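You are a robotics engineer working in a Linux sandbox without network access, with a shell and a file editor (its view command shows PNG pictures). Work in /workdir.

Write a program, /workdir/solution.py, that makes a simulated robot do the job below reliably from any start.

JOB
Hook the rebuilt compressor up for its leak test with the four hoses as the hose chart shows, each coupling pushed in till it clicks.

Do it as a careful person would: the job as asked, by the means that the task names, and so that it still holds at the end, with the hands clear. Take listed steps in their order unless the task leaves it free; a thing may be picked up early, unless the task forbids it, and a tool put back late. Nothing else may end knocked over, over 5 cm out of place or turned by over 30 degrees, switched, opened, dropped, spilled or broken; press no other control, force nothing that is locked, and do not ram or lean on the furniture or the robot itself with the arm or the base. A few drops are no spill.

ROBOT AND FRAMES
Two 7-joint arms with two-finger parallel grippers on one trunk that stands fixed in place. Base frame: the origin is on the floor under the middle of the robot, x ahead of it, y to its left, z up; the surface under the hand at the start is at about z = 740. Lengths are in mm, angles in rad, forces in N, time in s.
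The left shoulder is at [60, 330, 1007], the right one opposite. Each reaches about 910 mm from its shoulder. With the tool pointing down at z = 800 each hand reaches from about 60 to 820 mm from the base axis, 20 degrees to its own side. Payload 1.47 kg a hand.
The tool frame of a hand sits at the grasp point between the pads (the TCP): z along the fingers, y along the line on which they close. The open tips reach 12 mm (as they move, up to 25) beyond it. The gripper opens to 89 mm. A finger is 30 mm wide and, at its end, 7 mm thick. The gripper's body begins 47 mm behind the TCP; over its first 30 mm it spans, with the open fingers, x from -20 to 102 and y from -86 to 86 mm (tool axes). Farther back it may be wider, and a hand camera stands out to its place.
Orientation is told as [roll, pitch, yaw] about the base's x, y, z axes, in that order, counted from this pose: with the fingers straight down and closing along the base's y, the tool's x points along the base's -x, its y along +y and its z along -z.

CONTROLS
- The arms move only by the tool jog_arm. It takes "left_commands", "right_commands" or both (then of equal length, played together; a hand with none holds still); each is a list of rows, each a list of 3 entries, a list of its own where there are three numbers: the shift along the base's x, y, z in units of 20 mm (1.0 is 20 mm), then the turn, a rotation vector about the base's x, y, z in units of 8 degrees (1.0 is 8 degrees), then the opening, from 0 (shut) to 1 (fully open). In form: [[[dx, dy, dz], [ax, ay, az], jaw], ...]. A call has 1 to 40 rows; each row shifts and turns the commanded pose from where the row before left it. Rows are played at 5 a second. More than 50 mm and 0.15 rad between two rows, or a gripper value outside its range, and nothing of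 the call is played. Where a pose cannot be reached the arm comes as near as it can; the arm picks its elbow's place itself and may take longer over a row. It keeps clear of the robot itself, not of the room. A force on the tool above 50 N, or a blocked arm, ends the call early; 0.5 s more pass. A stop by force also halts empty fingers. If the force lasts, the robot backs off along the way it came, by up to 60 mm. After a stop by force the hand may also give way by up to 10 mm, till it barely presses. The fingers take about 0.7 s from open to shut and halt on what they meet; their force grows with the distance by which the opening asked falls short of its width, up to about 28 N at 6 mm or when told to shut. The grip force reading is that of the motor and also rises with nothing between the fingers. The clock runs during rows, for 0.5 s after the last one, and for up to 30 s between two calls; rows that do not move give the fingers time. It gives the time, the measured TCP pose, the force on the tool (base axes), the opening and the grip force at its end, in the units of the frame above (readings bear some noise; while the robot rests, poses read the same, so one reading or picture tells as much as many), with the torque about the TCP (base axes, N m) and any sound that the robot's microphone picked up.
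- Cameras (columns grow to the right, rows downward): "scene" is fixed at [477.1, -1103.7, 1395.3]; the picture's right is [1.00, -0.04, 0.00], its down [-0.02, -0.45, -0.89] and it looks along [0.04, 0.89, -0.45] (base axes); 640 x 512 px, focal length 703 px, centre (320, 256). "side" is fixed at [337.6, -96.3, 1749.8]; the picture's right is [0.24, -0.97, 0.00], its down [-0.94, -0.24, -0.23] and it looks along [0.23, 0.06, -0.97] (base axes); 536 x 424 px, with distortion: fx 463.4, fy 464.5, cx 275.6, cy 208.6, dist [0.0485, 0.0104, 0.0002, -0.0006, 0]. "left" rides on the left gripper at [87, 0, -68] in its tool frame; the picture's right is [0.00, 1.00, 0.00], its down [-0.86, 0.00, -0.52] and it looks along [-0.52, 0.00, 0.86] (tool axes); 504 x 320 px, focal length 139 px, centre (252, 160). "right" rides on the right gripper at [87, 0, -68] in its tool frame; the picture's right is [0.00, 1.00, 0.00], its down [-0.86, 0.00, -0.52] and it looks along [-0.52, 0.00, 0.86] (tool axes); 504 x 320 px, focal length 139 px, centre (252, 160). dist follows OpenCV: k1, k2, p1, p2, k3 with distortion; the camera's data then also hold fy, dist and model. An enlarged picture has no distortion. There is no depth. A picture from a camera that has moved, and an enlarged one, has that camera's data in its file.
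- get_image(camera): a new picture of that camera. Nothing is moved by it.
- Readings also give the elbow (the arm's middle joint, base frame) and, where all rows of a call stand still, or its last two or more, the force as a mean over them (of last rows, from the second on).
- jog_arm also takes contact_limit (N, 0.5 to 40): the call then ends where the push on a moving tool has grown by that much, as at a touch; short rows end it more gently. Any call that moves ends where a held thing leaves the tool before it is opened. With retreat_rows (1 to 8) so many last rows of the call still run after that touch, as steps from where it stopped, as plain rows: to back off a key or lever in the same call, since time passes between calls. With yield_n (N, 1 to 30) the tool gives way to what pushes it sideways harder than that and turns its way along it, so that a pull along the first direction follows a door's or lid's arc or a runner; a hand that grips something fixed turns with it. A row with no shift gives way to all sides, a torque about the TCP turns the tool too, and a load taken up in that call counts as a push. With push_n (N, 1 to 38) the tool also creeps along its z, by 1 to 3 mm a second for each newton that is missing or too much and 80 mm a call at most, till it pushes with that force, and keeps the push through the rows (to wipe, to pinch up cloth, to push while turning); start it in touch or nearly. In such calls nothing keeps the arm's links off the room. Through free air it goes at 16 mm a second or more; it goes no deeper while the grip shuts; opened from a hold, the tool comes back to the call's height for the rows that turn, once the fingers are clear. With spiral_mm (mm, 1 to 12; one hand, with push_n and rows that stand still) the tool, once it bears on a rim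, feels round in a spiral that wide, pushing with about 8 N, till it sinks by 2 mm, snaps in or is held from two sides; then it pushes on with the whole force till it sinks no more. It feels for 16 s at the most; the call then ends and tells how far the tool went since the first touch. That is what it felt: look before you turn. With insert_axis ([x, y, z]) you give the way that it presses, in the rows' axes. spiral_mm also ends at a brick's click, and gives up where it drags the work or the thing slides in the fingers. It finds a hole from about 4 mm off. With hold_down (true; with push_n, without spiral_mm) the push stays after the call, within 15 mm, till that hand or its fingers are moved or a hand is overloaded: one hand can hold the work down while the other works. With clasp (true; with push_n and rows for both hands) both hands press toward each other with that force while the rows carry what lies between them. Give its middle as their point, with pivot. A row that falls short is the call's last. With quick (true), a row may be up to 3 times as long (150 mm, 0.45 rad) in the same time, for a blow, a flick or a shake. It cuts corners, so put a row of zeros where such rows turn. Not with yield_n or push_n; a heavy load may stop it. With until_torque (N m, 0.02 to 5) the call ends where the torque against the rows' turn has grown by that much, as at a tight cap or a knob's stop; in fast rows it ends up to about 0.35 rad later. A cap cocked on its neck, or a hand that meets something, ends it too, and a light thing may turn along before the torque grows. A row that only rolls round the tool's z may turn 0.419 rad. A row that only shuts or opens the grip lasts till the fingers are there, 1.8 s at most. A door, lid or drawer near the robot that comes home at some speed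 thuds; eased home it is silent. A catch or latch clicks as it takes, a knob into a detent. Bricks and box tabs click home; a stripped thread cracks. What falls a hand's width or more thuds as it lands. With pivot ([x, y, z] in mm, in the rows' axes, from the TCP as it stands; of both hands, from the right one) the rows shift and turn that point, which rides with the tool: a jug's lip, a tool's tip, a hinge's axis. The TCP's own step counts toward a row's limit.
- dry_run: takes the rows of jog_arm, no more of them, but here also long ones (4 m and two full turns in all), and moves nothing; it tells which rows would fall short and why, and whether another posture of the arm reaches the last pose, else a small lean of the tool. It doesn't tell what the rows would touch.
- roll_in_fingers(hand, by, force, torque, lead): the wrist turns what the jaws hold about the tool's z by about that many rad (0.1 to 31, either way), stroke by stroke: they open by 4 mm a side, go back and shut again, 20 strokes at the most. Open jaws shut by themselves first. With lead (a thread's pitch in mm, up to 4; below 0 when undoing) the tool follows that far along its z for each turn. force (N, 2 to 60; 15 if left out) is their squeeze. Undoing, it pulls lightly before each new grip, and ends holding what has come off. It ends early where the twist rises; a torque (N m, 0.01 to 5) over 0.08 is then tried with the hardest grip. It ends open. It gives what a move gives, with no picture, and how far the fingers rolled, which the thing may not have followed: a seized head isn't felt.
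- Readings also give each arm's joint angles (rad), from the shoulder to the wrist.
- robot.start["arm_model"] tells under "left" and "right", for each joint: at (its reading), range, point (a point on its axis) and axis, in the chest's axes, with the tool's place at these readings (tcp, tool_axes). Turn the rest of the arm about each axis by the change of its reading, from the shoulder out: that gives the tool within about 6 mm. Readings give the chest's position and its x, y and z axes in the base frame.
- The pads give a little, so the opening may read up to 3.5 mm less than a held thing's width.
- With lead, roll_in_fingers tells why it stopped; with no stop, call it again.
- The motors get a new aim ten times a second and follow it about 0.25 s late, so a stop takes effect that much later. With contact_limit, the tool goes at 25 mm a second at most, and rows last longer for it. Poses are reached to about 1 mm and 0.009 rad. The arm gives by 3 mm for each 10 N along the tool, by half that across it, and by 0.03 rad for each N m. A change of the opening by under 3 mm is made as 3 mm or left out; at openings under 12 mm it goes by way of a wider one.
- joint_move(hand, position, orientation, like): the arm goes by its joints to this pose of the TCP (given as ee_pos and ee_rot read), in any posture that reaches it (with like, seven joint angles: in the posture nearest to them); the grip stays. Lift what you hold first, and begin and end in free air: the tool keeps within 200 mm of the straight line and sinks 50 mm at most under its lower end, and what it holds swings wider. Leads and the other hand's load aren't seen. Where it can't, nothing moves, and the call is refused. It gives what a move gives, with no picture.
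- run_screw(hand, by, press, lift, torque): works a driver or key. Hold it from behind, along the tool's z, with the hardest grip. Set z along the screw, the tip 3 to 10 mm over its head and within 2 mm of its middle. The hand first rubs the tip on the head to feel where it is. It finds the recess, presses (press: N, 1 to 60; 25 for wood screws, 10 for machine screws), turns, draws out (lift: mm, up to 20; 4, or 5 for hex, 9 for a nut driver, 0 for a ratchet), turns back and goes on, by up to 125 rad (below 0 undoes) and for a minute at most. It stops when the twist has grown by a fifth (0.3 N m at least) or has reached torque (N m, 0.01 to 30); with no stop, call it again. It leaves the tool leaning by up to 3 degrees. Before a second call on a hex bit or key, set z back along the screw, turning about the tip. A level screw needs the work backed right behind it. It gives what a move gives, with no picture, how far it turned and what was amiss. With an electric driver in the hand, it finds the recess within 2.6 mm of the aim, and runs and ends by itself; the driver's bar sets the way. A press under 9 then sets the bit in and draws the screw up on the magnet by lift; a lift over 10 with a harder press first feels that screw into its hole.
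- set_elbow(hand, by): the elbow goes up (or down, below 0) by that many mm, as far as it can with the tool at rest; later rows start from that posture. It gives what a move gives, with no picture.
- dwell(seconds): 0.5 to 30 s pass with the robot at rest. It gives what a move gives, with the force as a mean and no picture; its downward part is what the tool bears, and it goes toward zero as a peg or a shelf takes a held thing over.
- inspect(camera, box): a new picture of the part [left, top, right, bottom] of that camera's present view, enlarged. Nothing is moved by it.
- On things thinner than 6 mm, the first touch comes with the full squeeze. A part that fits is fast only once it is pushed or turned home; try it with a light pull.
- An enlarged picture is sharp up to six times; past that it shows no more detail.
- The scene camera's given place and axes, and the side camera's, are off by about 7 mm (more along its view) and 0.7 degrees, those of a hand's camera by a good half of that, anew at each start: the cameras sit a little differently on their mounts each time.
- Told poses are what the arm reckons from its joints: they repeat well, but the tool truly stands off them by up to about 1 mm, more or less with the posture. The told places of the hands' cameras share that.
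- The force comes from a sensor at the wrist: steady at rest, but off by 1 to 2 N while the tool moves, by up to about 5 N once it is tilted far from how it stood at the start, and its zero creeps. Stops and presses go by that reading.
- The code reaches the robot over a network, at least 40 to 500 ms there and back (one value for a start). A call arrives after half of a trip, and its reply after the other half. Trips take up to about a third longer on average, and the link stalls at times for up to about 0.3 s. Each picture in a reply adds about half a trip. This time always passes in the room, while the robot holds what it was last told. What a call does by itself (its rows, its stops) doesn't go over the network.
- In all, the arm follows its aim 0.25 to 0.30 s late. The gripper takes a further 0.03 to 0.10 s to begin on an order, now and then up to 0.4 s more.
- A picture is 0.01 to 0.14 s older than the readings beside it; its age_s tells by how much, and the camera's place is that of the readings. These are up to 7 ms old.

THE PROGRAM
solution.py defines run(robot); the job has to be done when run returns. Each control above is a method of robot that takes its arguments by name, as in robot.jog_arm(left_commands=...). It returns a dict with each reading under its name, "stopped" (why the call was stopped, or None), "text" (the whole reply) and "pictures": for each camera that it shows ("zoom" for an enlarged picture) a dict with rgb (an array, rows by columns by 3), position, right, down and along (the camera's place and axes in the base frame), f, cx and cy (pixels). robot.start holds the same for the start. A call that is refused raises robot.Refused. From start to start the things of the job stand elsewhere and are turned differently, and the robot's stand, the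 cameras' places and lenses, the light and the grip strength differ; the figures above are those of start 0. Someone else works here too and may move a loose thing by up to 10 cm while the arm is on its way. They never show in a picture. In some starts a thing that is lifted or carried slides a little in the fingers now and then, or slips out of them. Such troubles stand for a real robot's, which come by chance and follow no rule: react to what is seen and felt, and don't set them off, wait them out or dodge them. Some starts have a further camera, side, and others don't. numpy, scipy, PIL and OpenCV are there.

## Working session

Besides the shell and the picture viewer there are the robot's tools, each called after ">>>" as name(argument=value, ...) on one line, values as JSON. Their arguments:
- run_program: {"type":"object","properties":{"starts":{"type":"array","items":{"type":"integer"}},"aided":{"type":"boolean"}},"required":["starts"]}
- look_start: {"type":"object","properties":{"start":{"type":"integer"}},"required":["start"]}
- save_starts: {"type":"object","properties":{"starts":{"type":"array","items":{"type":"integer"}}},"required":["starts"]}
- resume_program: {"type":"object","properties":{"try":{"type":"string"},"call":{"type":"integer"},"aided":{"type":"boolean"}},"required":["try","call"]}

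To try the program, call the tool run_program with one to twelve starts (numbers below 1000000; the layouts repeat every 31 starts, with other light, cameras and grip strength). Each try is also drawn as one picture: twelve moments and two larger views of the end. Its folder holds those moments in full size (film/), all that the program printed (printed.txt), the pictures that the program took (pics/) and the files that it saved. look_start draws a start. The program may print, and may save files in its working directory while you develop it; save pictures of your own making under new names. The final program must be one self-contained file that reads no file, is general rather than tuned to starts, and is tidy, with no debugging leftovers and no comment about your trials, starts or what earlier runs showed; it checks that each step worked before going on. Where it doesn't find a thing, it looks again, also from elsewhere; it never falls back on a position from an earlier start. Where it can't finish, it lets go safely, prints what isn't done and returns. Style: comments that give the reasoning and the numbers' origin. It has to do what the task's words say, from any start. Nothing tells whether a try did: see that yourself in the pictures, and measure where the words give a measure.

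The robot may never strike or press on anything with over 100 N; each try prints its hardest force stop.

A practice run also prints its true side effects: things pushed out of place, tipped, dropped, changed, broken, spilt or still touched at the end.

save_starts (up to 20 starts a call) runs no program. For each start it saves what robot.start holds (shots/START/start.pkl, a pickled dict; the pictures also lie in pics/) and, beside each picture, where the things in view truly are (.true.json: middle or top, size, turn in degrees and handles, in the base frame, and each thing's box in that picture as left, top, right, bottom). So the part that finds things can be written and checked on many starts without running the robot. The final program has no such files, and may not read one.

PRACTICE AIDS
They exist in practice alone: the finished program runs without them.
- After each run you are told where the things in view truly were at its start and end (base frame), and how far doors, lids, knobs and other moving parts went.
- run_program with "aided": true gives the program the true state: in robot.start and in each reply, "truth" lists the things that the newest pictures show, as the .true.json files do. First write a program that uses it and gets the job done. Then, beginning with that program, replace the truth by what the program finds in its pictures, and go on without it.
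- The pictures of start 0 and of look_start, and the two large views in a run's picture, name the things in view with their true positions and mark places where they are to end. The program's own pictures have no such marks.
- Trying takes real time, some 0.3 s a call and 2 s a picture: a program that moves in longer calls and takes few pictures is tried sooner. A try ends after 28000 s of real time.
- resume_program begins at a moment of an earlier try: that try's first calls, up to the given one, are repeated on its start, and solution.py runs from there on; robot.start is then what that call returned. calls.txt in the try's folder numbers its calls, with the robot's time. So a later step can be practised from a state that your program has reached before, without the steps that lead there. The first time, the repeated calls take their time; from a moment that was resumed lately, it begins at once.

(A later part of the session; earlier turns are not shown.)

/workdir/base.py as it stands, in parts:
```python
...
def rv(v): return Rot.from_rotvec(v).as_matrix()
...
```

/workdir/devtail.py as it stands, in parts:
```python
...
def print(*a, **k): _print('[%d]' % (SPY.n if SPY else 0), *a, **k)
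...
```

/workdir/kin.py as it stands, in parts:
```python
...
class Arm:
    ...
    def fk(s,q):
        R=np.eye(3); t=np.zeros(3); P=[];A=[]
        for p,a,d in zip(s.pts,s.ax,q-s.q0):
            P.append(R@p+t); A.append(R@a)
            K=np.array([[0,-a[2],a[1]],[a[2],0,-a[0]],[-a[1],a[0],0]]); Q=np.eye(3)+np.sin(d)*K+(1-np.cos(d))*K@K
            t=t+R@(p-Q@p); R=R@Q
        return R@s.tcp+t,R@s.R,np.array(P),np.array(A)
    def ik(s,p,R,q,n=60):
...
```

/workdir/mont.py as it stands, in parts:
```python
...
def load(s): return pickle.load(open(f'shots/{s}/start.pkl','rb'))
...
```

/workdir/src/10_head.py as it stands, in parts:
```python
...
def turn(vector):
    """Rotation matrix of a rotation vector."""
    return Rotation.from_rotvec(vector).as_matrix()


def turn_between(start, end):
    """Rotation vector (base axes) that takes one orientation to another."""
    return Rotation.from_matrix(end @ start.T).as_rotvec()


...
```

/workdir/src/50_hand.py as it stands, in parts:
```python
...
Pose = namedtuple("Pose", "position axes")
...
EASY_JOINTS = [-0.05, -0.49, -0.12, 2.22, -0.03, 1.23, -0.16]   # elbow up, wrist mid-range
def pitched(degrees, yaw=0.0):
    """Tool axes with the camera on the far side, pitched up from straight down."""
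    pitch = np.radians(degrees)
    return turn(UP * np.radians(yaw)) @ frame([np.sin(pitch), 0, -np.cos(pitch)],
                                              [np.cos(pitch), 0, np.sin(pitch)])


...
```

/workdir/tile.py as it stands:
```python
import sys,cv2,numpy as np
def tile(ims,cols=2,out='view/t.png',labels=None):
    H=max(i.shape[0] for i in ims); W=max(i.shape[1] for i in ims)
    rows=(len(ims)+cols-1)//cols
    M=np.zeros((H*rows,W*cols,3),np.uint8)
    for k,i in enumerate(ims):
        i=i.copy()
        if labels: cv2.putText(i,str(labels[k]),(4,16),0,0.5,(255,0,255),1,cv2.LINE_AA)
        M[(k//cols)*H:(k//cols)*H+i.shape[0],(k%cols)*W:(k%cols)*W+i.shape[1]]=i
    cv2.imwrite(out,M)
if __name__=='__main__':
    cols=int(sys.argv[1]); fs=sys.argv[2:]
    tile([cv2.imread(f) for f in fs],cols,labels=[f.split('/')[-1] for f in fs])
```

```bash
cd /workdir && ls && cat kin.py post.py joints.py pics.py lib.py dbg.py; ls runs runs/014_start7; nproc; free -g
```

```text
__pycache__
base.py
build.sh
cal011.pkl
col0.py
dbg.py
devtail.py
joints.py
kin.py
lib.py
mont.py
obs0.pkl
pics
pics.py
post.py
runs
shots
sock0.py
sock1.py
solution.py
src
start0
t_box.py
t_col.py
t_coup.py
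t_dbg.py
t_grip.py
t_show.py
t_sock.py
t_zoom.py
tile.py
tr.py
view
from base import *
class Arm:
    def __init__(s,start,h):
        m=start['arm_model'][h]; C=np.array(start['chest axes']).T; o=np.array(start['chest position'])
        s.q0=np.array(m['at']); s.lim=np.array(m['range'])
        s.pts=np.array(m['point'])@C.T+o; s.ax=np.array(m['axis'])@C.T; s.ax/=np.linalg.norm(s.ax,axis=1)[:,None]
        s.tcp=C@m['tcp']+o; s.R=C@np.array(m['tool_axes']).T
    def fk(s,q):
        R=np.eye(3); t=np.zeros(3); P=[];A=[]
        for p,a,d in zip(s.pts,s.ax,q-s.q0):
            P.append(R@p+t); A.append(R@a)
            K=np.array([[0,-a[2],a[1]],[a[2],0,-a[0]],[-a[1],a[0],0]]); Q=np.eye(3)+np.sin(d)*K+(1-np.cos(d))*K@K
            t=t+R@(p-Q@p); R=R@Q
        return R@s.tcp+t,R@s.R,np.array(P),np.array(A)
    def ik(s,p,R,q,n=60):
        q=np.array(q,float)
        for i in range(n):
            x,Q,P,A=s.fk(q); e=np.r_[(p-x)/300,logm(R@Q.T)]
            if np.abs(e).max()<1e-4: return q
            J=np.vstack([np.cross(A,x-P).T/300,A.T])
            dq=J.T@np.linalg.solve(J@J.T+1e-3*np.eye(6),e); dq*=min(1,0.4/np.abs(dq).max())
            q=np.clip(q+dq,s.lim[:,0],s.lim[:,1])
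        return None
if __name__=='__main__':
    np.set_printoptions(suppress=True,precision=2,linewidth=170)
    st=pickle.load(open('shots/0/start.pkl','rb'))
    A=Arm(st,'left')
    x,R,P,_=A.fk(np.array([2.51,-1.004,-2.241,2.323,0.148,-1.311,-0.752])); print(x,'\n',R,'\n',P)
    rng=np.random.default_rng(0)
    for S,yaw,th in (([675,-25,792],0,20),([675,-25,792],-25,20),([675,170,811],0,20),([675,170,811],-20,20)):
        t=np.radians(th); R=rv([0,0,np.radians(yaw)])@frame([np.cos(t),0,-np.sin(t)],UP); p=np.array(S)+[0,0,14]-R@[0,0,21]
        sols=[A.ik(p,R,rng.uniform(A.lim[:,0],A.lim[:,1])) for i in range(150)]
        sols=[q for q in sols if q is not None]
        out=[]
        for q in sols:
            P=A.fk(q)[2]
            if P[3,2]>950: out.append(np.r_[q,P[3],P[4]])
        out=np.array(out); out=out[np.lexsort((out[:,8],out[:,5]>0))]
        print(S,yaw,th,len(sols)); print(out[::max(1,len(out)//9)])
import sys,pickle,numpy as np,glob
from kin import Arm
np.set_printoptions(suppress=True,precision=2,linewidth=200)
for d in sorted(sum([glob.glob('runs/%s*'%a) for a in sys.argv[1:]],[])):
    L=pickle.load(open(d+'/log.pkl','rb'))
    st=pickle.load(open('shots/%d/start.pkl'%(int(d.split('start')[1])%31),'rb'))
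    A={h:Arm(st,h) for h in('left','right')}
    for n,name,k,r in L:
        if name=='jog_arm' and ('snap' in r['text'] or 'leant' in r['text']):
            h='left' if 'left_commands' in k else 'right'
            p=np.array(r[h+'_ee_pos']); q=np.array(r[h+'_joint angles']); P=A[h].fk(q)[2]
            print(d[5:],n,h[0],p.round(),q,'elb',np.round(r[h+'_elbow']),'j6 %.0f'%P[5][2],'LEANT' if 'leant' in r['text'] else '')
import sys,pickle,numpy as np
from kin import Arm
np.set_printoptions(suppress=True,precision=2,linewidth=200)
L=pickle.load(open('runs/%s/log.pkl'%sys.argv[1],'rb'))
st=pickle.load(open('shots/%d/start.pkl'%(int(sys.argv[1].split('start')[1])%31),'rb'))
A={h:Arm(st,h) for h in('left','right')}
lo,hi=(int(sys.argv[2]),int(sys.argv[3])) if len(sys.argv)>2 else (0,1e9)
last={}
for n,name,k,r in L:
    if name not in('jog_arm','joint_move') or not lo<=n<=hi: continue
    h='left' if 'left_commands' in k or k.get('hand')=='left' else 'right'
    p=np.array(r[h+'_ee_pos'])
    if h in last and np.linalg.norm(p-last[h])<50 and name!='joint_move': continue
    last[h]=p; q=np.array(r[h+'_joint angles']); P=A[h].fk(q)[2]
    print(n,name[:3],h[0],'%.0f'%r['clock'],p.round(),q,'elb',np.round(r[h+'_elbow']),'j6',P[5].round())
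import sys,pickle
from tile import tile
L=pickle.load(open('runs/%s/log.pkl'%sys.argv[1],'rb'))
cols=int(sys.argv[2]); want=[]
for a in sys.argv[3:]:
    if '-' in a: lo,hi=map(int,a.split('-')); want+=range(lo,hi+1)
    else: want.append(int(a))
P=[(n,p['rgb'][...,::-1].copy(),k.get('camera')) for n,name,k,r in L if n in want for p in r.get('pictures',{}).values()]
tile([p[1] for p in P],cols,labels=['%d %s'%(p[0],p[2]) for p in P])
import glob
exec(''.join(open(f).read() for f in sorted(glob.glob('/workdir/src/[0-9]*.py'))))
import pickle,time
np.set_printoptions(suppress=True,precision=2,linewidth=170)
from lib import *
from tile import tile
def overlay(view,c,size=168,half=42):
    mid,span=view.project(c.centre-8*c.axis); k=size/(2*half/span)
    M=np.array([[k,0,size/2-k*mid[0]],[0,k,size/2-k*mid[1]]])
    im=cv2.warpAffine(view.rgb[...,::-1],M,(size,size),flags=cv2.INTER_CUBIC)
    m=cv2.warpAffine(np.dstack([view.hoses(c.colour),view.mask(c.colour),view.mask('brass')*0.6]),M,(size,size))
    m=(m*255).astype(np.uint8)
    for part in (NIPPLE,BODY,FERRULE,HOSE_STUB):
        low,high,r=part
        rim=c.centre+r*RING@across(c.axis)
        P=view.project(np.concatenate([rim+low*c.axis,rim+high*c.axis]))[0]*k+M[:,2]
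        h=cv2.convexHull((P*16).astype(np.int32))
        cv2.polylines(m,[h],True,(255,255,255),1,cv2.LINE_AA,4)
    return [im,m]
_init=View.__init__
def init(self,p,c): _init(self,p,c); self.rgb=p['rgb']
View.__init__=init
runs:
002_start1
004_start0
005_start0
006_start0
007_start0
008_start0
009_start0
010_start29
010_start6
010_start8
011_start0
011_start1
011_start10
011_start14
011_start2
011_start27
011_start29
011_start3
011_start4
011_start6
011_start7
011_start8
012_start0
013_start0
014_start0
014_start1
014_start29
014_start7

runs/014_start7:
calls.txt
film
film.png
log.pkl
pics
printed.txt
solution.py
2
               total        used        free      shared  buff/cache   available
Mem:               3           0           3           0           0           3
Swap:              0           0           0
```

View /workdir/start0/pics/000_scene.png

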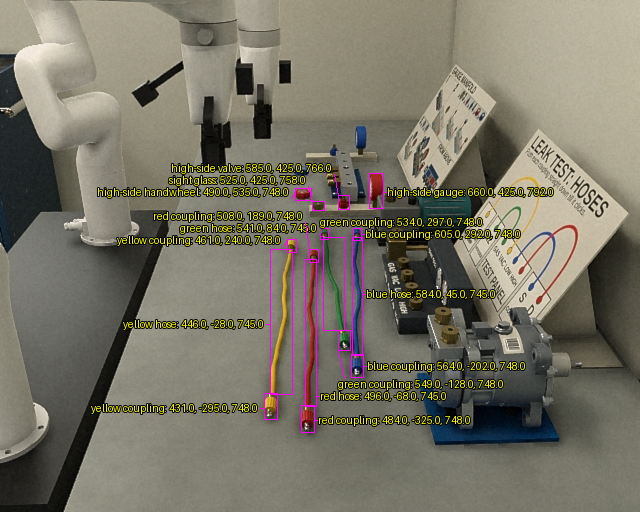

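View /workdir/runs/014_start7/film.png

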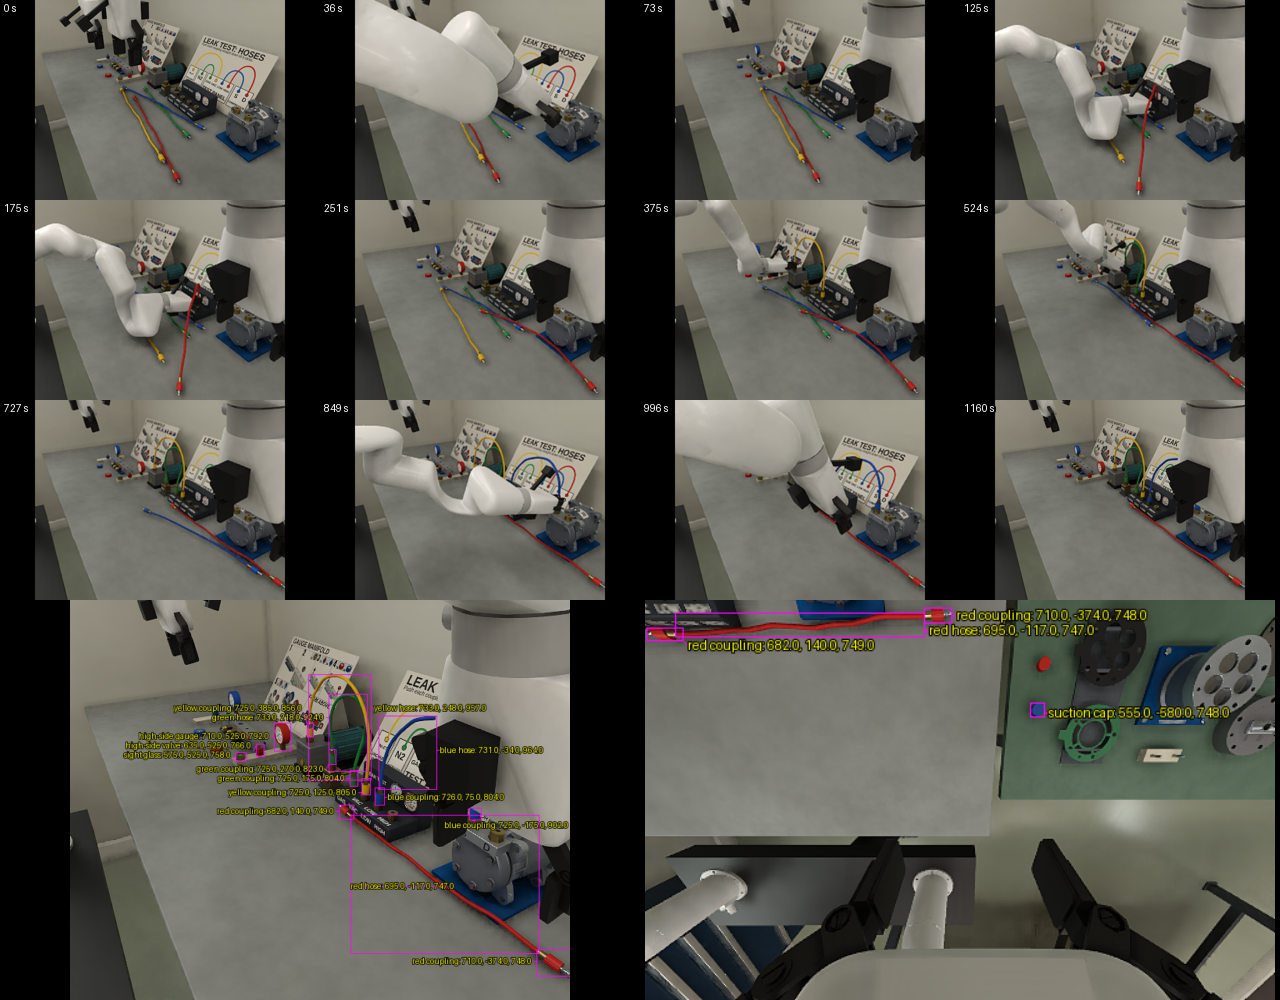

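```bash
cd /workdir && python3 post.py 014 && cat base.py tile.py | head -60 && python3 - <<'E'
import pickle
st=pickle.load(open('shots/0/start.pkl','rb'))
print(st['arm_model'])
print([k for k in st])
E
```

```text
014_start0 89 l [653. 171. 832.] [ 0.31  0.95  0.15  2.11  0.43 -1.34 -0.15] elb [ 313.  240. 1136.] j6 805 
014_start0 136 r [658.  75. 818.] [ 0.51  0.82  0.29  1.64 -2.06  0.87  2.35] elb [ 269. -195. 1170.] j6 964 
014_start0 187 r [654.  24. 810.] [ 0.58  0.81  0.17  1.83 -2.33  1.12  2.69] elb [ 261. -186. 1172.] j6 915 
014_start0 235 l [655. 285. 864.] [ 2.34 -1.38 -2.03  2.27 -0.04 -1.4  -1.12] elb [ 297.  507. 1039.] j6 874 
014_start0 285 l [654. -74. 812.] [ 1.08  0.91 -0.37  1.64 -2.    0.8   2.75] elb [ 200.  109. 1149.] j6 925 
014_start0 331 r [ 654. -324.  913.] [ 2.25 -1.03 -2.04  2.38  0.13 -1.22 -0.91] elb [ 261. -506. 1138.] j6 925 
014_start0 378 r [ 653. -277.  914.] [ 0.87  0.82 -0.82  2.39  0.1  -1.16  0.57] elb [ 244. -172. 1180.] j6 900 
014_start0 422 r [654. -26. 816.] [-1.49 -1.64  1.91  2.04  0.23 -0.42  1.46] elb [ 85. -36. 971.] j6 864 
014_start1 89 l [654. 170. 832.] [ 0.14  1.    0.35  2.08  0.38 -1.41 -0.3 ] elb [ 328.  274. 1125.] j6 805 
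014_start1 134 r [659.  75. 820.] [ 0.47  0.82  0.33  1.64 -2.06  0.87  2.32] elb [ 273. -202. 1171.] j6 967 
014_start1 184 l [653. -75. 813.] [ 1.06  0.9  -0.34  1.64 -2.01  0.83  2.74] elb [ 203.  111. 1150.] j6 925 
014_start1 230 r [ 657. -324.  913.] [ 0.73  0.76 -0.85  2.39 -0.12 -1.13  0.59] elb [ 255. -207. 1195.] j6 919 
014_start1 279 r [653.  25. 812.] [ 0.56  0.8   0.2   1.83 -2.33  1.11  2.68] elb [ 263. -191. 1174.] j6 919 
014_start1 327 l [656. 285. 865.] [-0.57  1.06  0.81  2.27  0.04 -1.38 -0.69] elb [ 310.  445. 1119.] j6 852 
014_start1 377 l [653. -25. 811.] [ 1.7   1.72 -1.24  1.9   0.49 -0.26  1.3 ] elb [ 72.  39. 946.] j6 838 
014_start1 420 r [ 655. -276.  912.] [-0.84  1.3   1.31  2.31  0.22 -1.35 -1.24] elb [ 289. -509. 1071.] j6 949 
014_start29 90 r [653. -25. 812.] [ 0.77  0.74 -0.12  1.94 -2.34  1.03  2.88] elb [ 233. -170. 1189.] j6 919 
014_start29 136 l [657. 236. 867.] [ 0.79  0.9  -0.58  2.29  0.29 -1.18  0.43] elb [ 261.  168. 1156.] j6 849 
014_start29 241 r [ 653. -125.  814.] [ 0.42  0.6   0.06  2.15 -2.59  1.05  2.91] elb [ 249. -242. 1220.] j6 933 
014_start29 288 r [ 654. -373.  911.] [ 1.98 -1.36 -1.82  2.39  0.07 -1.16 -1.31] elb [ 222. -574. 1057.] j6 945 
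014_start29 335 r [651. 120. 834.] [ 0.92  0.87 -0.12  1.53 -1.91  0.82  2.47] elb [ 222. -130. 1156.] j6 957 
014_start29 385 r [656.  25. 814.] [-1.51 -1.62  2.02  1.81  0.88 -0.3   0.81] elb [ 88. -36. 968.] j6 815 
014_start7 87 l [702.  25. 818.] [ 0.46  1.23  0.36  1.47  0.68 -1.19 -0.56] elb [ 313.  182. 1059.] j6 805 LEANT
014_start7 88 l [702.  25. 818.] [ 0.47  1.23  0.36  1.46  0.69 -1.19 -0.56] elb [ 313.  182. 1059.] j6 804 LEANT
014_start7 89 l [703.  25. 818.] [ 0.47  1.22  0.36  1.47  0.69 -1.19 -0.56] elb [ 313.  182. 1062.] j6 807 LEANT
014_start7 198 l [703. 125. 815.] [ 0.47  0.69 -0.05  1.96 -2.62  0.93  2.93] elb [ 263.  230. 1200.] j6 935 
014_start7 246 l [705. 385. 863.] [ 0.65  0.66 -0.77  2.16  3.05  0.94 -2.65] elb [ 249.  233. 1215.] j6 971 
014_start7 295 l [703. 175. 814.] [ 0.38  0.66 -0.06  2.04 -2.74  0.96  3.01] elb [ 266.  250. 1207.] j6 932 
014_start7 342 l [714. 270. 839.] [ 0.82  0.73 -0.73  1.82  2.75  0.22 -2.25] elb [ 239.  191. 1200.] j6 1018 
014_start7 381 l [703.  75. 820.] [ 0.3   1.18  0.43  1.65  0.54 -1.26 -0.53] elb [ 330.  225. 1075.] j6 804 LEANT
014_start7 382 l [703.  75. 821.] [ 0.3   1.18  0.43  1.64  0.54 -1.26 -0.53] elb [ 330.  224. 1075.] j6 803 LEANT
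014_start7 383 l [703.  75. 821.] [ 0.3   1.18  0.43  1.65  0.54 -1.26 -0.53] elb [ 330.  224. 1075.] j6 804 LEANT
014_start7 384 l [704.  74. 845.] [ 0.29  1.11  0.44  1.69  0.56 -1.24 -0.55] elb [ 325.  227. 1095.] j6 829 LEANT
014_start7 395 l [707.  75. 823.] [ 0.31  1.18  0.41  1.63  0.54 -1.25 -0.51] elb [ 329.  222. 1074.] j6 803 LEANT
014_start7 396 l [708.  75. 823.] [ 0.31  1.18  0.41  1.62  0.54 -1.25 -0.51] elb [ 329.  222. 1074.] j6 803 LEANT
014_start7 397 l [708.  75. 846.] [ 0.3   1.11  0.42  1.67  0.56 -1.23 -0.53] elb [ 325.  226. 1094.] j6 827 LEANT
014_start7 407 l [703.  75. 820.] [ 0.31  1.17  0.4   1.66  0.55 -1.25 -0.5 ] elb [ 328.  221. 1078.] j6 802 LEANT
014_start7 408 l [703.  75. 820.] [ 0.32  1.17  0.4   1.65  0.55 -1.25 -0.5 ] elb [ 328.  221. 1078.] j6 802 LEANT
014_start7 409 l [704.  75. 844.] [ 0.31  1.1   0.41  1.69  0.57 -1.23 -0.52] elb [ 323.  224. 1097.] j6 827 LEANT
014_start7 433 l [699.  75. 823.] [ 0.33  1.16  0.39  1.66  0.55 -1.26 -0.5 ] elb [ 327.  219. 1079.] j6 802 LEANT
014_start7 434 l [700.  74. 823.] [ 0.33  1.16  0.39  1.66  0.56 -1.26 -0.49] elb [ 326.  218. 1079.] j6 802 LEANT
014_start7 435 l [700.  74. 846.] [ 0.32  1.1   0.4   1.7   0.58 -1.25 -0.51] elb [ 322.  222. 1098.] j6 827 LEANT
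014_start7 487 l [702.  76. 811.] [ 1.47  1.72 -1.23  1.94  0.35 -0.53  1.38] elb [139.  49. 947.] j6 840 
014_start7 551 r [ 707. -173.  911.] [ 1.52  1.45 -1.39  1.93  2.94  0.38 -1.51] elb [ 127.  -41. 1034.] j6 967 
import numpy as np, pickle, time
from scipy.spatial.transform import Rotation as Rot
R0=np.diag([-1.,1,-1])
def rv(v): return Rot.from_rotvec(v).as_matrix()
def logm(R): return Rot.from_matrix(R).as_rotvec()
def unit(v): v=np.asarray(v,float); return v/np.linalg.norm(v)
def frame(z,x):
    z=unit(z); x=unit(np.asarray(x,float)-z*np.dot(x,z)); return np.column_stack([x,np.cross(z,x),z])
class Bot:
    def __init__(s,robot):
        s.r=robot; s.last=robot.start; s.jaw={'left':1.,'right':1.}; s.log=[]
    def pose(s,h):
        return np.array(s.last[h+'_ee_pos'],float), Rot.from_euler('xyz',s.last[h+'_ee_rot']).as_matrix()@R0
    def call(s,name,**k):
        t=time.time()
        r=getattr(s.r,name)(**k)
        if 'left_ee_pos' in r: s.last=r
        s.log.append((name,k,r))
        return r
    def rows(s,h,p,R,jaw=None,step=30,ang=0.12,n=None):
        p0,Rc=s.pose(h)
        if jaw is not None: s.jaw[h]=jaw
        d=np.asarray(p)-p0; w=logm(R@Rc.T)
        n=n or int(max(1,np.ceil(np.linalg.norm(d)/step),np.ceil(np.linalg.norm(w)/ang)))
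        return [[list(d/n/20),list(w/n/np.radians(8)),s.jaw[h]] for _ in range(n)]
    def move(s,h,p,R,jaw=None,step=30,ang=0.12,**k):
        rows=s.rows(h,p,R,jaw,step,ang)
        for i in range(0,len(rows),40):
            r=s.call('jog_arm',**{h+'_commands':rows[i:i+40]},**k)
        q,Rq=s.pose(h)
        print('move',h,np.round(p,1),'err',np.round(q-p,1),np.round(logm(Rq@R.T),3),'stopped',(r['stopped'] or '')[:60],'F',r[h+'_ft_force'],'t',r['clock'],list(r.get('pictures',{})))
        return r
    def save(s,name='log.pkl'):
        pickle.dump([('start',{},s.r.start)]+s.log,open(name,'wb'))
def project(pic,P):
    d=np.asarray(P,float)-pic['position']
    z=d@pic['along']
    return np.stack([pic['cx']+pic['f']*(d@pic['right'])/z, pic['cy']+pic['f']*(d@pic['down'])/z],-1)
def ray(pic,uv):
    uv=np.asarray(uv,float)
    d=pic['along']+((uv[...,0:1]-pic['cx'])/pic['f'])*pic['right']+((uv[...,1:2]-pic['cy'])/pic['f'])*pic['down']
    return d/np.linalg.norm(d,axis=-1,keepdims=True)
def onz(pic,uv,z):
    d=ray(pic,uv); return pic['position']+d*((z-pic['position'][2])/d[...,2:3])
CAMP=np.array([87.,0,-68]); CAMR=np.array([[0,1,0],[-0.8564,0,-0.5163],[-0.5163,0,0.8564]])
def handcam(p,R):
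    A=CAMR@R.T
    return dict(position=p+R@CAMP,right=A[0],down=A[1],along=A[2],f=138.8,cx=252.,cy=160.)
def zoom_at(b,cam,P,k):
    if cam in('left','right'): pic=handcam(*b.pose(cam)); W,H=504,320
    else:
        if not hasattr(b,'fixed'): b.fixed={}
        if cam not in b.fixed: b.fixed[cam]=b.call('get_image',camera=cam)['pictures'][cam]
        pic=b.fixed[cam]; H,W=pic['rgb'].shape[:2]
    u,v=project(pic,P); w,h=W/k,H/k
    l=int(round(np.clip(u-w/2,0,W-w))); t=int(round(np.clip(v-h/2,0,H-h)))
    return b.call('inspect',camera=cam,box=[l,t,int(round(l+w)),int(round(t+h))])['pictures']['zoom']
UP=np.array([0,0,1.])
def couplings(truth,col):
    out=[]
{'left': {'at': [0.66218, -0.36268, -0.28187, 2.23507, -0.1042, 1.25734, -2.71102], 'range': [[-3.05433, 3.05433], [-2.02458, 2.05949], [-3.05433, 3.05433], [-0.05236, 3.15905], [-3.05433, 3.05433], [-1.65806, 3.10669], [-3.05433, 3.05433]], 'point': [[60.0, 330.0, 0.0], [60.0, 330.0, 0.0], [-22.0, 393.9, 273.9], [24.2, 376.4, 291.8], [345.3, 238.0, 259.7], [345.3, 238.0, 259.7], [414.4, 206.4, 162.7]], 'axis': [[0.0, 0.0, -1.0], [0.6148, 0.7887, 0.0], [0.2797, -0.2181, -0.935], [0.3855, 0.9174, -0.0987], [-0.8648, 0.3965, 0.3081], [0.4168, 0.909, 0.0003], [-0.0004, -0.0001, 1.0]], 'slides': [False, False, False, False, False, False, False], 'tcp': [414.5, 206.4, 12.9], 'tool_axes': [[-1.0, -0.0006, -0.0004], [-0.0006, 1.0, 0.0001], [0.0004, 0.0001, -1.0]]}, 'right': {'at': [1.03446, -0.45134, -0.37682, 2.10434, -0.16109, 1.46381, -2.43142], 'range': [[-3.05433, 3.05433], [-2.02458, 2.05949], [-3.05433, 3.05433], [-0.05236, 3.15905], [-3.05433, 3.05433], [-1.65806, 3.10669], [-3.05433, 3.05433]], 'point': [[60.0, -330.0, 0.0], [60.0, -330.0, 0.0], [-5.3, -439.9, 263.7], [33.7, -412.0, 284.9], [306.4, -194.1, 323.9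], [306.4, -194.1, 323.9], [363.8, -144.6, 226.7]], 'axis': [[0.0, 0.0, 1.0], [-0.8596, 0.511, 0.0], [-0.2229, -0.375, 0.8998], [-0.6301, 0.7597, 0.1605], [0.7538, 0.6481, -0.1084], [-0.6518, 0.7584, 0.0011], [-0.002, -0.0002, -1.0]], 'slides': [False, False, False, False, False, False, False], 'tcp': [363.5, -144.6, 76.9], 'tool_axes': [[-1.0, 0.0002, 0.002], [0.0002, 1.0, -0.0002], [-0.002, -0.0002, -1.0]]}}
['stopped', 'text', 'clock', 'left_ee_pos', 'left_ee_rot', 'left_ft_force', 'left_moment', 'left_grip_width', 'left_grasp_force', 'left_joint angles', 'left_elbow', 'right_ee_pos', 'right_ee_rot', 'right_ft_force', 'right_moment', 'right_grip_width', 'right_grasp_force', 'right_joint angles', 'right_elbow', 'chest position', 'chest axes', 'pictures', 'arm_model']
```

```bash
cd /workdir && cat > t_ik.py <<'E'
import pickle,numpy as np
from kin import *
np.set_printoptions(suppress=True,precision=2,linewidth=200)
for run in ('014_start0','014_start7'):
    L=pickle.load(open('runs/%s/log.pkl'%run,'rb'))
    st=pickle.load(open('shots/%d/start.pkl'%(int(run.split('start')[1])%31),'rb'))
    A={h:Arm(st,h) for h in('left','right')}
    last=st; c=0
    for n,name,k,r in L:
        if name=='jog_arm':
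            h='left' if 'left_commands' in k else 'right'
            rows=k[h+'_commands']; q=np.array(last[h+'_joint angles']); p,R=A[h].fk(q)[:2]; q0=q.copy()
            for row in rows:
                for j in range(3):
                    p=p+np.array(row[0])*20/3; R=rv(np.array(row[1])*np.radians(8)/3)@R
                    q2=A[h].ik(p,R,q)
                    if q2 is not None: q=q2
            qt=np.array(r[h+'_joint angles'])
            if np.abs(qt-q0).max()>0.6 and n>44 and c<28:
                c+=1; print(n,h[0],len(rows),'%.1fs'%(r['clock']-last['clock']),q0,'->',qt,'err',qt-q)
        if 'left_joint angles' in r: last=r
E
python3 t_ik.py; python3 - <<'E'
import pickle
L=pickle.load(open('/workdir/runs/014_start7/log.pkl','rb'))
s=set()
for n,name,k,r in L:
    if name=='dry_run':
        if r['text'][:60] not in s: s.add(r['text'][:60]); print(n,r['text'],list(r))
E
```

```text
46 r 12 3.5s [ 0.45  0.14  0.27  2.25 -1.54  0.56  2.02] -> [ 0.51 -0.6  -0.59  2.21 -0.32  1.28  0.05] err [ 0.   -0.01 -0.01  0.01 -0.   -0.01  0.  ]
47 l 8 4.3s [ 0.44 -0.57 -0.53  2.21 -0.29  1.27  0.02] -> [ 0.5  -0.7   0.14  2.77 -0.34  0.67  0.86] err [ 0.01  0.   -0.01 -0.   -0.    0.   -0.  ]
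50 l 6 3.0s [ 0.5  -0.7   0.14  2.77 -0.34  0.67  0.86] -> [ 0.35 -0.87 -0.4   2.74 -0.44  0.82  0.24] err [-0.01 -0.    0.01  0.01 -0.   -0.01  0.  ]
54 r 8 3.1s [ 0.51 -0.6  -0.58  2.21 -0.33  1.28  0.06] -> [ 0.56 -0.69  0.09  2.77 -0.39  0.68  0.9 ] err [ 0.   -0.01 -0.01  0.    0.   -0.   -0.01]
57 r 6 3.0s [ 0.56 -0.69  0.09  2.76 -0.4   0.68  0.9 ] -> [ 0.4  -0.89 -0.45  2.74 -0.49  0.84  0.28] err [-0.    0.    0.01  0.   -0.   -0.    0.01]
62 l 13 6.1s [ 0.46 -0.58 -0.55  2.2  -0.29  1.28  0.03] -> [ 0.89 -0.27 -0.48  2.04 -0.36  1.46 -1.05] err [-0.02 -0.    0.02  0.    0.   -0.   -0.  ]
72 l 26 13.5s [ 0.73  0.46 -0.55  2.17 -0.06  0.65 -1.28] -> [ 0.3   0.76  0.19  2.2   0.49 -1.2  -0.21] err [-1.38 -0.75  1.54  0.11 -2.56 -1.6   1.32]
94 l 17 4.1s [ 0.36  0.76  0.24  2.5   0.55 -1.51 -0.08] -> [ 1.66 -0.53 -1.37  1.67  2.57 -1.42 -2.83] err [ 0.05 -0.13  0.09  0.01 -0.14 -0.06  0.13]
96 l 8 2.3s [-0.09 -0.48 -0.14  2.21 -0.03  1.23 -0.21] -> [ 0.12 -0.8   0.55  2.78  0.14  0.64  0.51] err [ 0.    0.    0.   -0.   -0.01  0.    0.01]
99 l 6 3.0s [ 0.12 -0.79  0.55  2.78  0.14  0.64  0.51] -> [-0.04 -0.8  -0.06  2.75 -0.01  0.76 -0.09] err [ 0.    0.   -0.   -0.   -0.    0.    0.01]
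103 r 8 2.4s [ 0.5  -0.59 -0.58  2.2  -0.32  1.28  0.04] -> [ 0.53 -0.69  0.12  2.76 -0.37  0.68  0.89] err [-0.01  0.    0.01 -0.    0.02  0.   -0.01]
106 r 6 2.3s [ 0.53 -0.69  0.12  2.77 -0.37  0.68  0.89] -> [ 0.39 -0.89 -0.45  2.73 -0.48  0.83  0.27] err [ 0.01 -0.01 -0.01 -0.   -0.02  0.    0.01]
111 r 8 4.4s [ 0.5  -0.58 -0.57  2.2  -0.31  1.28  0.04] -> [ 0.45 -0.33  0.24  2.39 -1.03  0.81  0.98] err [-0. -0.  0. -0. -0. -0.  0.]
141 r 20 5.4s [ 0.56  0.54  0.36  1.98 -1.94  0.96  2.39] -> [ 0.73 -0.69 -0.71  2.19 -0.46  1.34  0.18] err [-0.01  0.    0.01  0.    0.   -0.01  0.  ]
143 l 8 2.4s [-0.07 -0.48 -0.15  2.22 -0.04  1.23 -0.2 ] -> [ 0.13 -0.79  0.52  2.77  0.14  0.64  0.52] err [ 0.01  0.   -0.01 -0.    0.    0.01 -0.  ]
150 r 8 2.4s [-0.06 -0.48 -0.16  2.21 -0.04  1.23 -0.2 ] -> [ 0.14 -0.79  0.52  2.78  0.13  0.64  0.53] err [ 0.   -0.   -0.    0.    0.    0.    0.01]
158 r 12 4.4s [-0.04 -0.47 -0.17  2.21 -0.04  1.24 -0.2 ] -> [ 0.39 -0.61 -0.03  2.34 -0.15  1.47 -1.13] err [-0. -0.  0.  0.  0. -0.  0.]
168 r 27 20.5s [ 0.33  0.14 -0.11  2.53 -0.41  0.58 -0.94] -> [ 0.54  0.67  0.19  1.84 -2.22  0.94  2.55] err [ 0.    0.   -0.01 -0.    0.   -0.    0.  ]
193 r 19 4.5s [ 0.66  0.58  0.26  2.17 -2.17  1.23  2.71] -> [ 0.9  -0.8  -0.79  2.18 -0.58  1.42  0.28] err [ 0.   -0.01 -0.    0.   -0.    0.    0.  ]
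195 l 8 3.1s [-0.05 -0.48 -0.17  2.21 -0.04  1.23 -0.2 ] -> [ 0.14 -0.79  0.51  2.78  0.12  0.63  0.52] err [ 0.    0.   -0.01 -0.    0.   -0.   -0.01]
202 r 8 2.3s [-0.07 -0.48 -0.15  2.21 -0.04  1.23 -0.2 ] -> [ 0.13 -0.79  0.53  2.78  0.14  0.64  0.52] err [ 0.    0.   -0.   -0.    0.    0.01  0.01]
205 r 6 3.0s [ 0.13 -0.79  0.53  2.78  0.14  0.64  0.52] -> [-0.03 -0.81 -0.07  2.76 -0.02  0.75 -0.09] err [ 0.   -0.    0.    0.   -0.01 -0.   -0.  ]
210 l 8 4.4s [-0.04 -0.48 -0.18  2.22 -0.05  1.23 -0.2 ] -> [ 0.25 -0.74 -0.25  2.43 -0.03  1.33 -0.95] err [-0.    0.   -0.   -0.01  0.    0.   -0.  ]
220 l 21 13.9s [ 0.41  0.1  -0.48  2.61  0.45  0.41 -1.49] -> [ 2.3  -1.25 -1.88  2.32  0.21 -1.32 -1.17] err [ 0.01  0.02 -0.01 -0.    0.01  0.    0.02]
239 l 16 3.9s [ 2.23 -1.31 -2.    2.65 -0.   -1.63 -1.11] -> [ 1.77 -0.82 -1.17  1.74  2.29 -1.59 -2.56] err [-0.05  0.09 -0.04 -0.01  0.07  0.07 -0.07]
241 l 8 2.3s [-0.09 -0.48 -0.14  2.21 -0.03  1.23 -0.21] -> [ 0.12 -0.8   0.55  2.78  0.15  0.64  0.5 ] err [ 0.   -0.    0.   -0.   -0.01  0.    0.01]
248 r 8 3.1s [-0.05 -0.48 -0.17  2.21 -0.04  1.23 -0.2 ] -> [ 0.13 -0.79  0.53  2.78  0.12  0.63  0.54] err [-0.   -0.    0.    0.   -0.    0.    0.01]
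251 r 6 3.0s [ 0.13 -0.79  0.53  2.78  0.12  0.63  0.54] -> [-0.02 -0.81 -0.08  2.75 -0.03  0.76 -0.08] err [ 0.01  0.   -0.   -0.   -0.    0.   -0.  ]
46 r 12 3.1s [ 0.5   0.14  0.23  2.25 -1.54  0.56  2.02] -> [ 0.51 -0.59 -0.58  2.2  -0.31  1.28  0.04] err [-0.03  0.01  0.01  0.    0.02 -0.01 -0.02]
47 l 5 3.6s [ 0.45 -0.58 -0.54  2.21 -0.29  1.27  0.02] -> [ 0.42 -0.7  -0.17  2.78 -0.44  0.58  0.57] err [ 0.    0.   -0.01 -0.01  0.    0.01 -0.01]
54 r 10 2.6s [ 0.51 -0.59 -0.58  2.2  -0.32  1.28  0.04] -> [ 0.57 -0.27  0.2   2.43 -0.51  0.66  1.13] err [-0.02  0.    0.02 -0.    0.01 -0.    0.  ]
57 r 6 1.9s [ 0.57 -0.27  0.19  2.43 -0.51  0.66  1.13] -> [ 0.51 -0.58 -0.28  2.6  -0.39  0.71  0.48] err [ 0.01 -0.   -0.01  0.   -0.   -0.   -0.  ]
62 l 14 4.8s [ 0.46 -0.58 -0.55  2.2  -0.3   1.27  0.03] -> [ 0.9  -0.23 -0.51  2.02 -0.4   1.42 -1.23] err [-0.02  0.01  0.02 -0.01  0.01 -0.   -0.01]
72 l 26 17.7s [ 0.68  0.49 -0.52  2.12 -0.06  0.61 -1.45] -> [ 0.43  1.09  0.41  1.55  0.76 -1.12 -0.64] err [-0.07  0.03  0.1  -0.01 -0.04 -0.05 -0.05]
153 l 15 8.2s [ 0.44  1.08  0.38  1.56  0.77 -1.1  -0.63] -> [ 0.19  0.87  0.89  1.47  1.97 -1.03 -1.72] err [ 0.01  0.   -0.01 -0.02  0.01 -0.   -0.01]
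157 l 16 3.8s [ 0.16  0.72  0.94  1.66  2.01 -1.02 -1.62] -> [-1.46  0.65  1.87  1.71  2.45 -1.48 -2.71] err [ 0.03  0.09  0.07  0.02 -0.09 -0.05  0.09]
159 l 5 1.6s [-0.07 -0.48 -0.15  2.21 -0.03  1.23 -0.21] -> [ 0.04 -0.71  0.25  2.8   0.04  0.53  0.24] err [-0.    0.    0.01 -0.   -0.01  0.01  0.02]
166 r 10 3.4s [ 0.5  -0.59 -0.57  2.2  -0.32  1.28  0.04] -> [ 0.55 -0.28  0.21  2.44 -0.5   0.65  1.11] err [-0.04 -0.    0.03  0.    0.02 -0.01 -0.02]
169 r 6 2.7s [ 0.55 -0.28  0.21  2.44 -0.5   0.65  1.11] -> [ 0.49 -0.58 -0.26  2.6  -0.39  0.7   0.49] err [ 0.01 -0.   -0.    0.01 -0.01 -0.    0.01]
174 l 13 6.4s [-0.05 -0.48 -0.16  2.21 -0.04  1.23 -0.19] -> [ 0.07 -0.06  0.7   1.92  0.31  1.12  2.08] err [ 0.01  0.   -0.01 -0.    0.    0.   -0.01]
184 l 25 18.1s [ 0.35  0.67  0.47  1.85 -0.16  0.54  2.26] -> [ 0.47  0.58 -0.07  1.96 -2.55  0.74  2.84] err [-0.    0.    0.01  0.    0.01  0.   -0.01]
202 l 18 4.2s [ 0.54  0.42  0.01  2.37 -2.52  1.07  2.93] -> [ 0.92 -0.8  -0.8   2.17 -0.58  1.43  0.29] err [ 0.01 -0.01 -0.01 -0.   -0.    0.01  0.  ]
204 l 5 1.6s [-0.07 -0.47 -0.16  2.21 -0.04  1.24 -0.21] -> [ 0.04 -0.72  0.24  2.81  0.04  0.53  0.24] err [ 0.    0.    0.    0.   -0.   -0.    0.02]
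211 r 10 2.6s [ 0.48 -0.58 -0.56  2.2  -0.3   1.28  0.04] -> [ 0.52 -0.27  0.24  2.43 -0.48  0.65  1.11] err [-0.04 -0.    0.03 -0.    0.03  0.   -0.01]
214 r 6 1.9s [ 0.53 -0.28  0.24  2.43 -0.48  0.65  1.11] -> [ 0.48 -0.58 -0.25  2.6  -0.37  0.7   0.47] err [ 0.01 -0.01 -0.01  0.01 -0.02 -0.    0.01]
219 l 9 5.7s [-0.05 -0.48 -0.17  2.21 -0.04  1.23 -0.2 ] -> [ 0.15 -0.75 -0.4   2.51 -0.22  0.98 -1.17] err [-0.    0.    0.    0.    0.   -0.01  0.  ]
220 l 6 1.8s [ 0.15 -0.75 -0.4   2.51 -0.22  0.98 -1.17] -> [ 0.21 -0.36 -0.64  2.88 -0.26  0.23 -1.25] err [-0.    0.01  0.   -0.    0.    0.    0.01]
223 l 3 1.8s [ 0.21 -0.36 -0.64  2.88 -0.26  0.23 -1.25] -> [ 0.79  0.29 -1.06  2.44  1.1   0.38 -2.28] err [-0.02 -0.02  0.02  0.   -0.03 -0.01  0.02]
229 l 20 13.4s [ 0.61  0.47 -0.85  2.35  1.37  0.39 -2.45] -> [ 0.68  0.52 -0.81  2.12  2.9   0.71 -2.62] err [-0.01 -0.    0.01 -0.    0.   -0.01 -0.01]
250 l 17 4.3s [ 0.8   0.27 -0.92  2.57  2.97  0.98 -2.85] -> [ 1.67 -0.57 -1.34  1.68  2.52 -1.45 -2.79] err [ 0.08 -0.25  0.19  0.03 -0.28 -0.11  0.27]
252 l 5 1.6s [-0.08 -0.48 -0.14  2.21 -0.03  1.23 -0.2 ] -> [ 0.04 -0.71  0.24  2.8   0.06  0.53  0.22] err [ 0.    0.01  0.   -0.    0.    0.01 -0.  ]
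259 r 10 2.6s [ 0.47 -0.57 -0.56  2.2  -0.29  1.28  0.02] -> [ 0.51 -0.28  0.25  2.43 -0.47  0.65  1.11] err [-0.04  0.    0.04 -0.01  0.01  0.   -0.  ]
262 r 6 1.9s [ 0.51 -0.28  0.25  2.44 -0.47  0.65  1.1 ] -> [ 0.47 -0.58 -0.25  2.6  -0.36  0.7   0.46] err [ 0.02 -0.01 -0.02  0.   -0.01 -0.    0.  ]
267 l 12 6.7s [-0.07 -0.48 -0.16  2.21 -0.04  1.23 -0.2 ] -> [0.22 0.3  0.44 1.49 0.04 1.27 2.09] err [ 0.01 -0.   -0.01  0.    0.   -0.   -0.  ]
277 l 25 16.2s [ 0.3   0.89  0.34  1.4  -0.03  0.79  1.96] -> [ 0.49  0.54 -0.19  2.02 -2.69  0.73  2.98] err [-0.09 -0.01  0.1   0.01  0.    0.03 -0.05]
300 l 18 4.2s [ 0.43  0.38  0.    2.45 -2.65  1.06  2.99] -> [ 0.81 -0.74 -0.75  2.19 -0.52  1.37  0.23] err [-0.   -0.01 -0.    0.01  0.   -0.   -0.  ]
61 every row is in reach ['stopped', 'text', 'every row is in reach', 'pictures']
```

```bash
cd /workdir && cat > t_home.py <<'E'
from lib import *
import json
from kin import Arm
st=pickle.load(open('shots/0/start.pkl','rb'))
A={h:Arm(st,h) for h in('left','right')}
def follow(arm,q,start,path):
    Q=[q]
    for a,b in zip([start,*path],path):
        sh,sp=b.position-a.position,turn_between(a.axes,b.axes)
        n=int(max(np.linalg.norm(sh)/25,np.linalg.norm(sp)/0.08))+1
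        for i in range(1,n+1):
            q=arm.ik(a.position+sh*i/n,turn(sp*i/n)@a.axes,q,n=12)
            if q is None: return None
            Q.append(q)
    return np.array(Q)
if __name__=='__main__':
    arm=A['left']; home=Pose(np.array([430.,420,1080]),pitched(10))
    q=arm.ik(*home,np.array(EASY_JOINTS))
    fam=[]
    for sgn in (1,-1):
        qq=q.copy()
        for i in range(40):
            x,Q,P,Ax=arm.fk(qq); J=np.vstack([np.cross(Ax,x-P).T/300,Ax.T]); n=np.linalg.svd(J)[2][-1]
            if i==0: n*=sgn*np.sign(n[0])
            else: n*=np.sign(n@prev)
            prev=n; qq=arm.ik(*home,qq+0.15*n)
            if qq is None: break
            if i%3==0: print(sgn,i,qq,arm.fk(qq)[2][3].round())
E
python3 t_home.py; cat shots/0/pics/*scene.true.json | head -30
```

```text
1 0 [ 0.04 -0.49 -0.24  2.21 -0.08  1.24 -0.16] [ -32.  346. 1290.]
1 3 [ 0.36 -0.55 -0.48  2.21 -0.24  1.26 -0.02] [ -37.  392. 1282.]
1 6 [ 0.66 -0.65 -0.67  2.19 -0.41  1.32  0.13] [ -35.  445. 1265.]
1 9 [ 0.94 -0.82 -0.8   2.17 -0.61  1.43  0.3 ] [ -21.  505. 1234.]
1 12 [ 1.18 -1.02 -0.85  2.14 -0.8   1.61  0.47] [   9.  560. 1189.]
1 15 [ 1.41 -1.25 -0.83  2.11 -0.97  1.82  0.62] [  56.  599. 1134.]
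1 18 [ 1.64 -1.46 -0.74  2.08 -1.12  2.07  0.75] [ 114.  614. 1079.]
1 21 [ 1.87 -1.64 -0.6   2.06 -1.25  2.32  0.85] [ 175.  603. 1030.]
1 24 [ 2.12 -1.78 -0.42  2.04 -1.38  2.58  0.93] [233. 571. 994.]
1 27 [ 2.39 -1.86 -0.22  2.03 -1.51  2.82  0.98] [283. 524. 973.]
1 30 [ 2.65 -1.89 -0.    2.03 -1.69  3.05  0.96] [319. 470. 965.]
1 33 [ 2.71 -1.89  0.04  2.04 -1.76  3.11  0.93] [326. 457. 965.]
1 36 [ 2.71 -1.89  0.04  2.04 -1.76  3.11  0.93] [326. 457. 965.]
1 39 [ 2.71 -1.89  0.04  2.04 -1.76  3.11  0.93] [326. 457. 965.]
-1 0 [-0.17 -0.47 -0.07  2.21  0.01  1.23 -0.24] [ -26.  319. 1292.]
-1 3 [-0.49 -0.48  0.18  2.21  0.15  1.24 -0.36] [ -14.  279. 1291.]
-1 6 [-0.82 -0.53  0.42  2.2   0.29  1.28 -0.49] [   3.  238. 1284.]
-1 9 [-1.13 -0.62  0.63  2.19  0.46  1.34 -0.64] [  29.  194. 1270.]
-1 12 [-1.41 -0.77  0.78  2.17  0.64  1.46 -0.8 ] [  68.  149. 1243.]
-1 15 [-1.67 -0.97  0.84  2.14  0.82  1.63 -0.96] [ 121.  113. 1201.]
-1 18 [-1.9  -1.19  0.83  2.11  0.99  1.85 -1.11] [ 181.   98. 1148.]
-1 21 [-2.13 -1.41  0.75  2.08  1.14  2.1  -1.23] [ 240.  109. 1093.]
-1 24 [-2.36 -1.59  0.62  2.06  1.27  2.36 -1.33] [ 291.  146. 1043.]
-1 27 [-2.61 -1.74  0.45  2.04  1.4   2.62 -1.41] [ 328.  200. 1005.]
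-1 30 [-2.87 -1.83  0.25  2.03  1.54  2.87 -1.45] [349. 264. 981.]
-1 33 [-3.05 -1.86  0.11  2.03  1.67  3.03 -1.44] [355. 310. 973.]
-1 36 [-3.05 -1.86  0.11  2.03  1.67  3.03 -1.44] [355. 310. 973.]
-1 39 [-3.05 -1.86  0.11  2.03  1.67  3.03 -1.44] [355. 310. 973.]
{"time_s": 0.0, "things": [{"name": "green hose", "centre": [541.0, 84.0, 745.0], "corners": [[534.0, 274.0, 748.0], [548.0, -106.0, 748.0], [548.0, -106.0, 748.0], [534.0, 274.0, 748.0]], "top_z": 748.0, "box": [323, 237, 344, 330]}, {"name": "green coupling", "centre": [549.0, -128.0, 748.0], "size": [16.0, 16.0, 49.0], "yaw": 16.0, "tilt": 90, "foot_top_z": [740.0, 756.0], "box": [338, 330, 350, 350]}, {"name": "green coupling", "centre": [534.0, 297.0, 748.0], "size": [16.0, 16.0, 49.0], "yaw": -164.0, "tilt": 90, "foot_top_z": [740.0, 756.0], "box": [320, 228, 328, 239]}, {"name": "yellow hose", "centre": [446.0, -28.0, 745.0], "corners": [[432.0, -272.0, 748.0], [432.0, -272.0, 748.0], [460.0, 217.0, 748.0], [460.0, 217.0, 748.0]], "top_z": 748.0, "box": [270, 249, 292, 394]}, {"name": "yellow coupling", "centre": [431.0, -295.0, 748.0], "size": [16.0, 16.0, 49.0], "yaw": 13.0, "tilt": 90, "foot_top_z": [740.0, 756.0], "box": [264, 393, 277, 419]}, {"name": "yellow coupling", "centre": [461.0, 240.0, 748.0], "size": [16.0, 16.0, 49.0], "yaw": -162.0, "tilt": 90, "foot_top_z": [740.0, 756.0], "box": [287, 239, 296, 252]}, {"name": "blue hose", "centre": [584.0, 45.0, 745.0], "corners": [[566.0, -179.0, 748.0], [566.0, -179.0, 748.0], [603.0, 269.0, 748.0], [603.0, 269.0, 748.0]], "top_z": 748.0, "box": [352, 237, 362, 355]}, {"name": "blue coupling", "centre": [605.0, 292.0, 748.0], "size": [16.0, 16.0, 49.0], "yaw": -167.0, "tilt": 90, "foot_top_z": [740.0, 756.0], "box": [353, 228, 361, 240]}, {"name":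 "blue coupling", "centre": [564.0, -202.0, 748.0], "size": [16.0, 16.0, 49.0], "yaw": 9.0, "tilt": 90, "foot_top_z": [740.0, 756.0], "box": [351, 354, 363, 377]}, {"name": "red hose", "centre": [496.0, -68.0, 745.0], "corners": [[485.0, -303.0, 748.0], [485.0, -303.0, 748.0], [507.0, 167.0, 748.0], [507.0, 167.0, 748.0]], "top_z": 748.0, "box": [305, 259, 316, 406]}, {"name": "red coupling", "centre": [508.0, 189.0, 748.0], "size": [16.0, 16.0, 49.0], "yaw": -165.0, "tilt": 90, "foot_top_z": [740.0, 756.0], "box": [309, 249, 318, 262]}, {"name": "red coupling", "centre": [484.0, -325.0, 748.0], "size": [16.0, 16.0, 49.0], "yaw": 12.0, "tilt": 90, "foot_top_z": [740.0, 756.0], "box": [301, 405, 314, 432]}, {"name": "sight glass", "centre": [525.0, 425.0, 758.0], "size": [28.0, 28.0, 22.0], "yaw": -90.0, "tilt": 0, "foot_top_z": [747.0, 769.0], "box": [312, 201, 324, 210]}, {"name": "high-side valve", "centre": [585.0, 425.0, 766.0], "size": [22.0, 25.0, 42.0], "yaw": -90.0, "tilt": 0, "foot_top_z": [745.0, 787.0], "box": [338, 195, 349, 209]}, {"name": "high-side gauge", "centre": [660.0, 425.0, 792.0], "size": [63.0, 26.0, 92.0], "yaw": -90.0, "tilt": 0, "foot_top_z": [746.0, 837.0], "box": [369, 173, 383, 208]}, {"name": "high-side handwheel", "centre": [490.0, 535.0, 748.0], "size": [38.0, 38.0, 16.0], "yaw": 90.0, "tilt": 0, "foot_top_z": [740.0, 756.0], "box": [295, 188, 311, 200]}]}
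```

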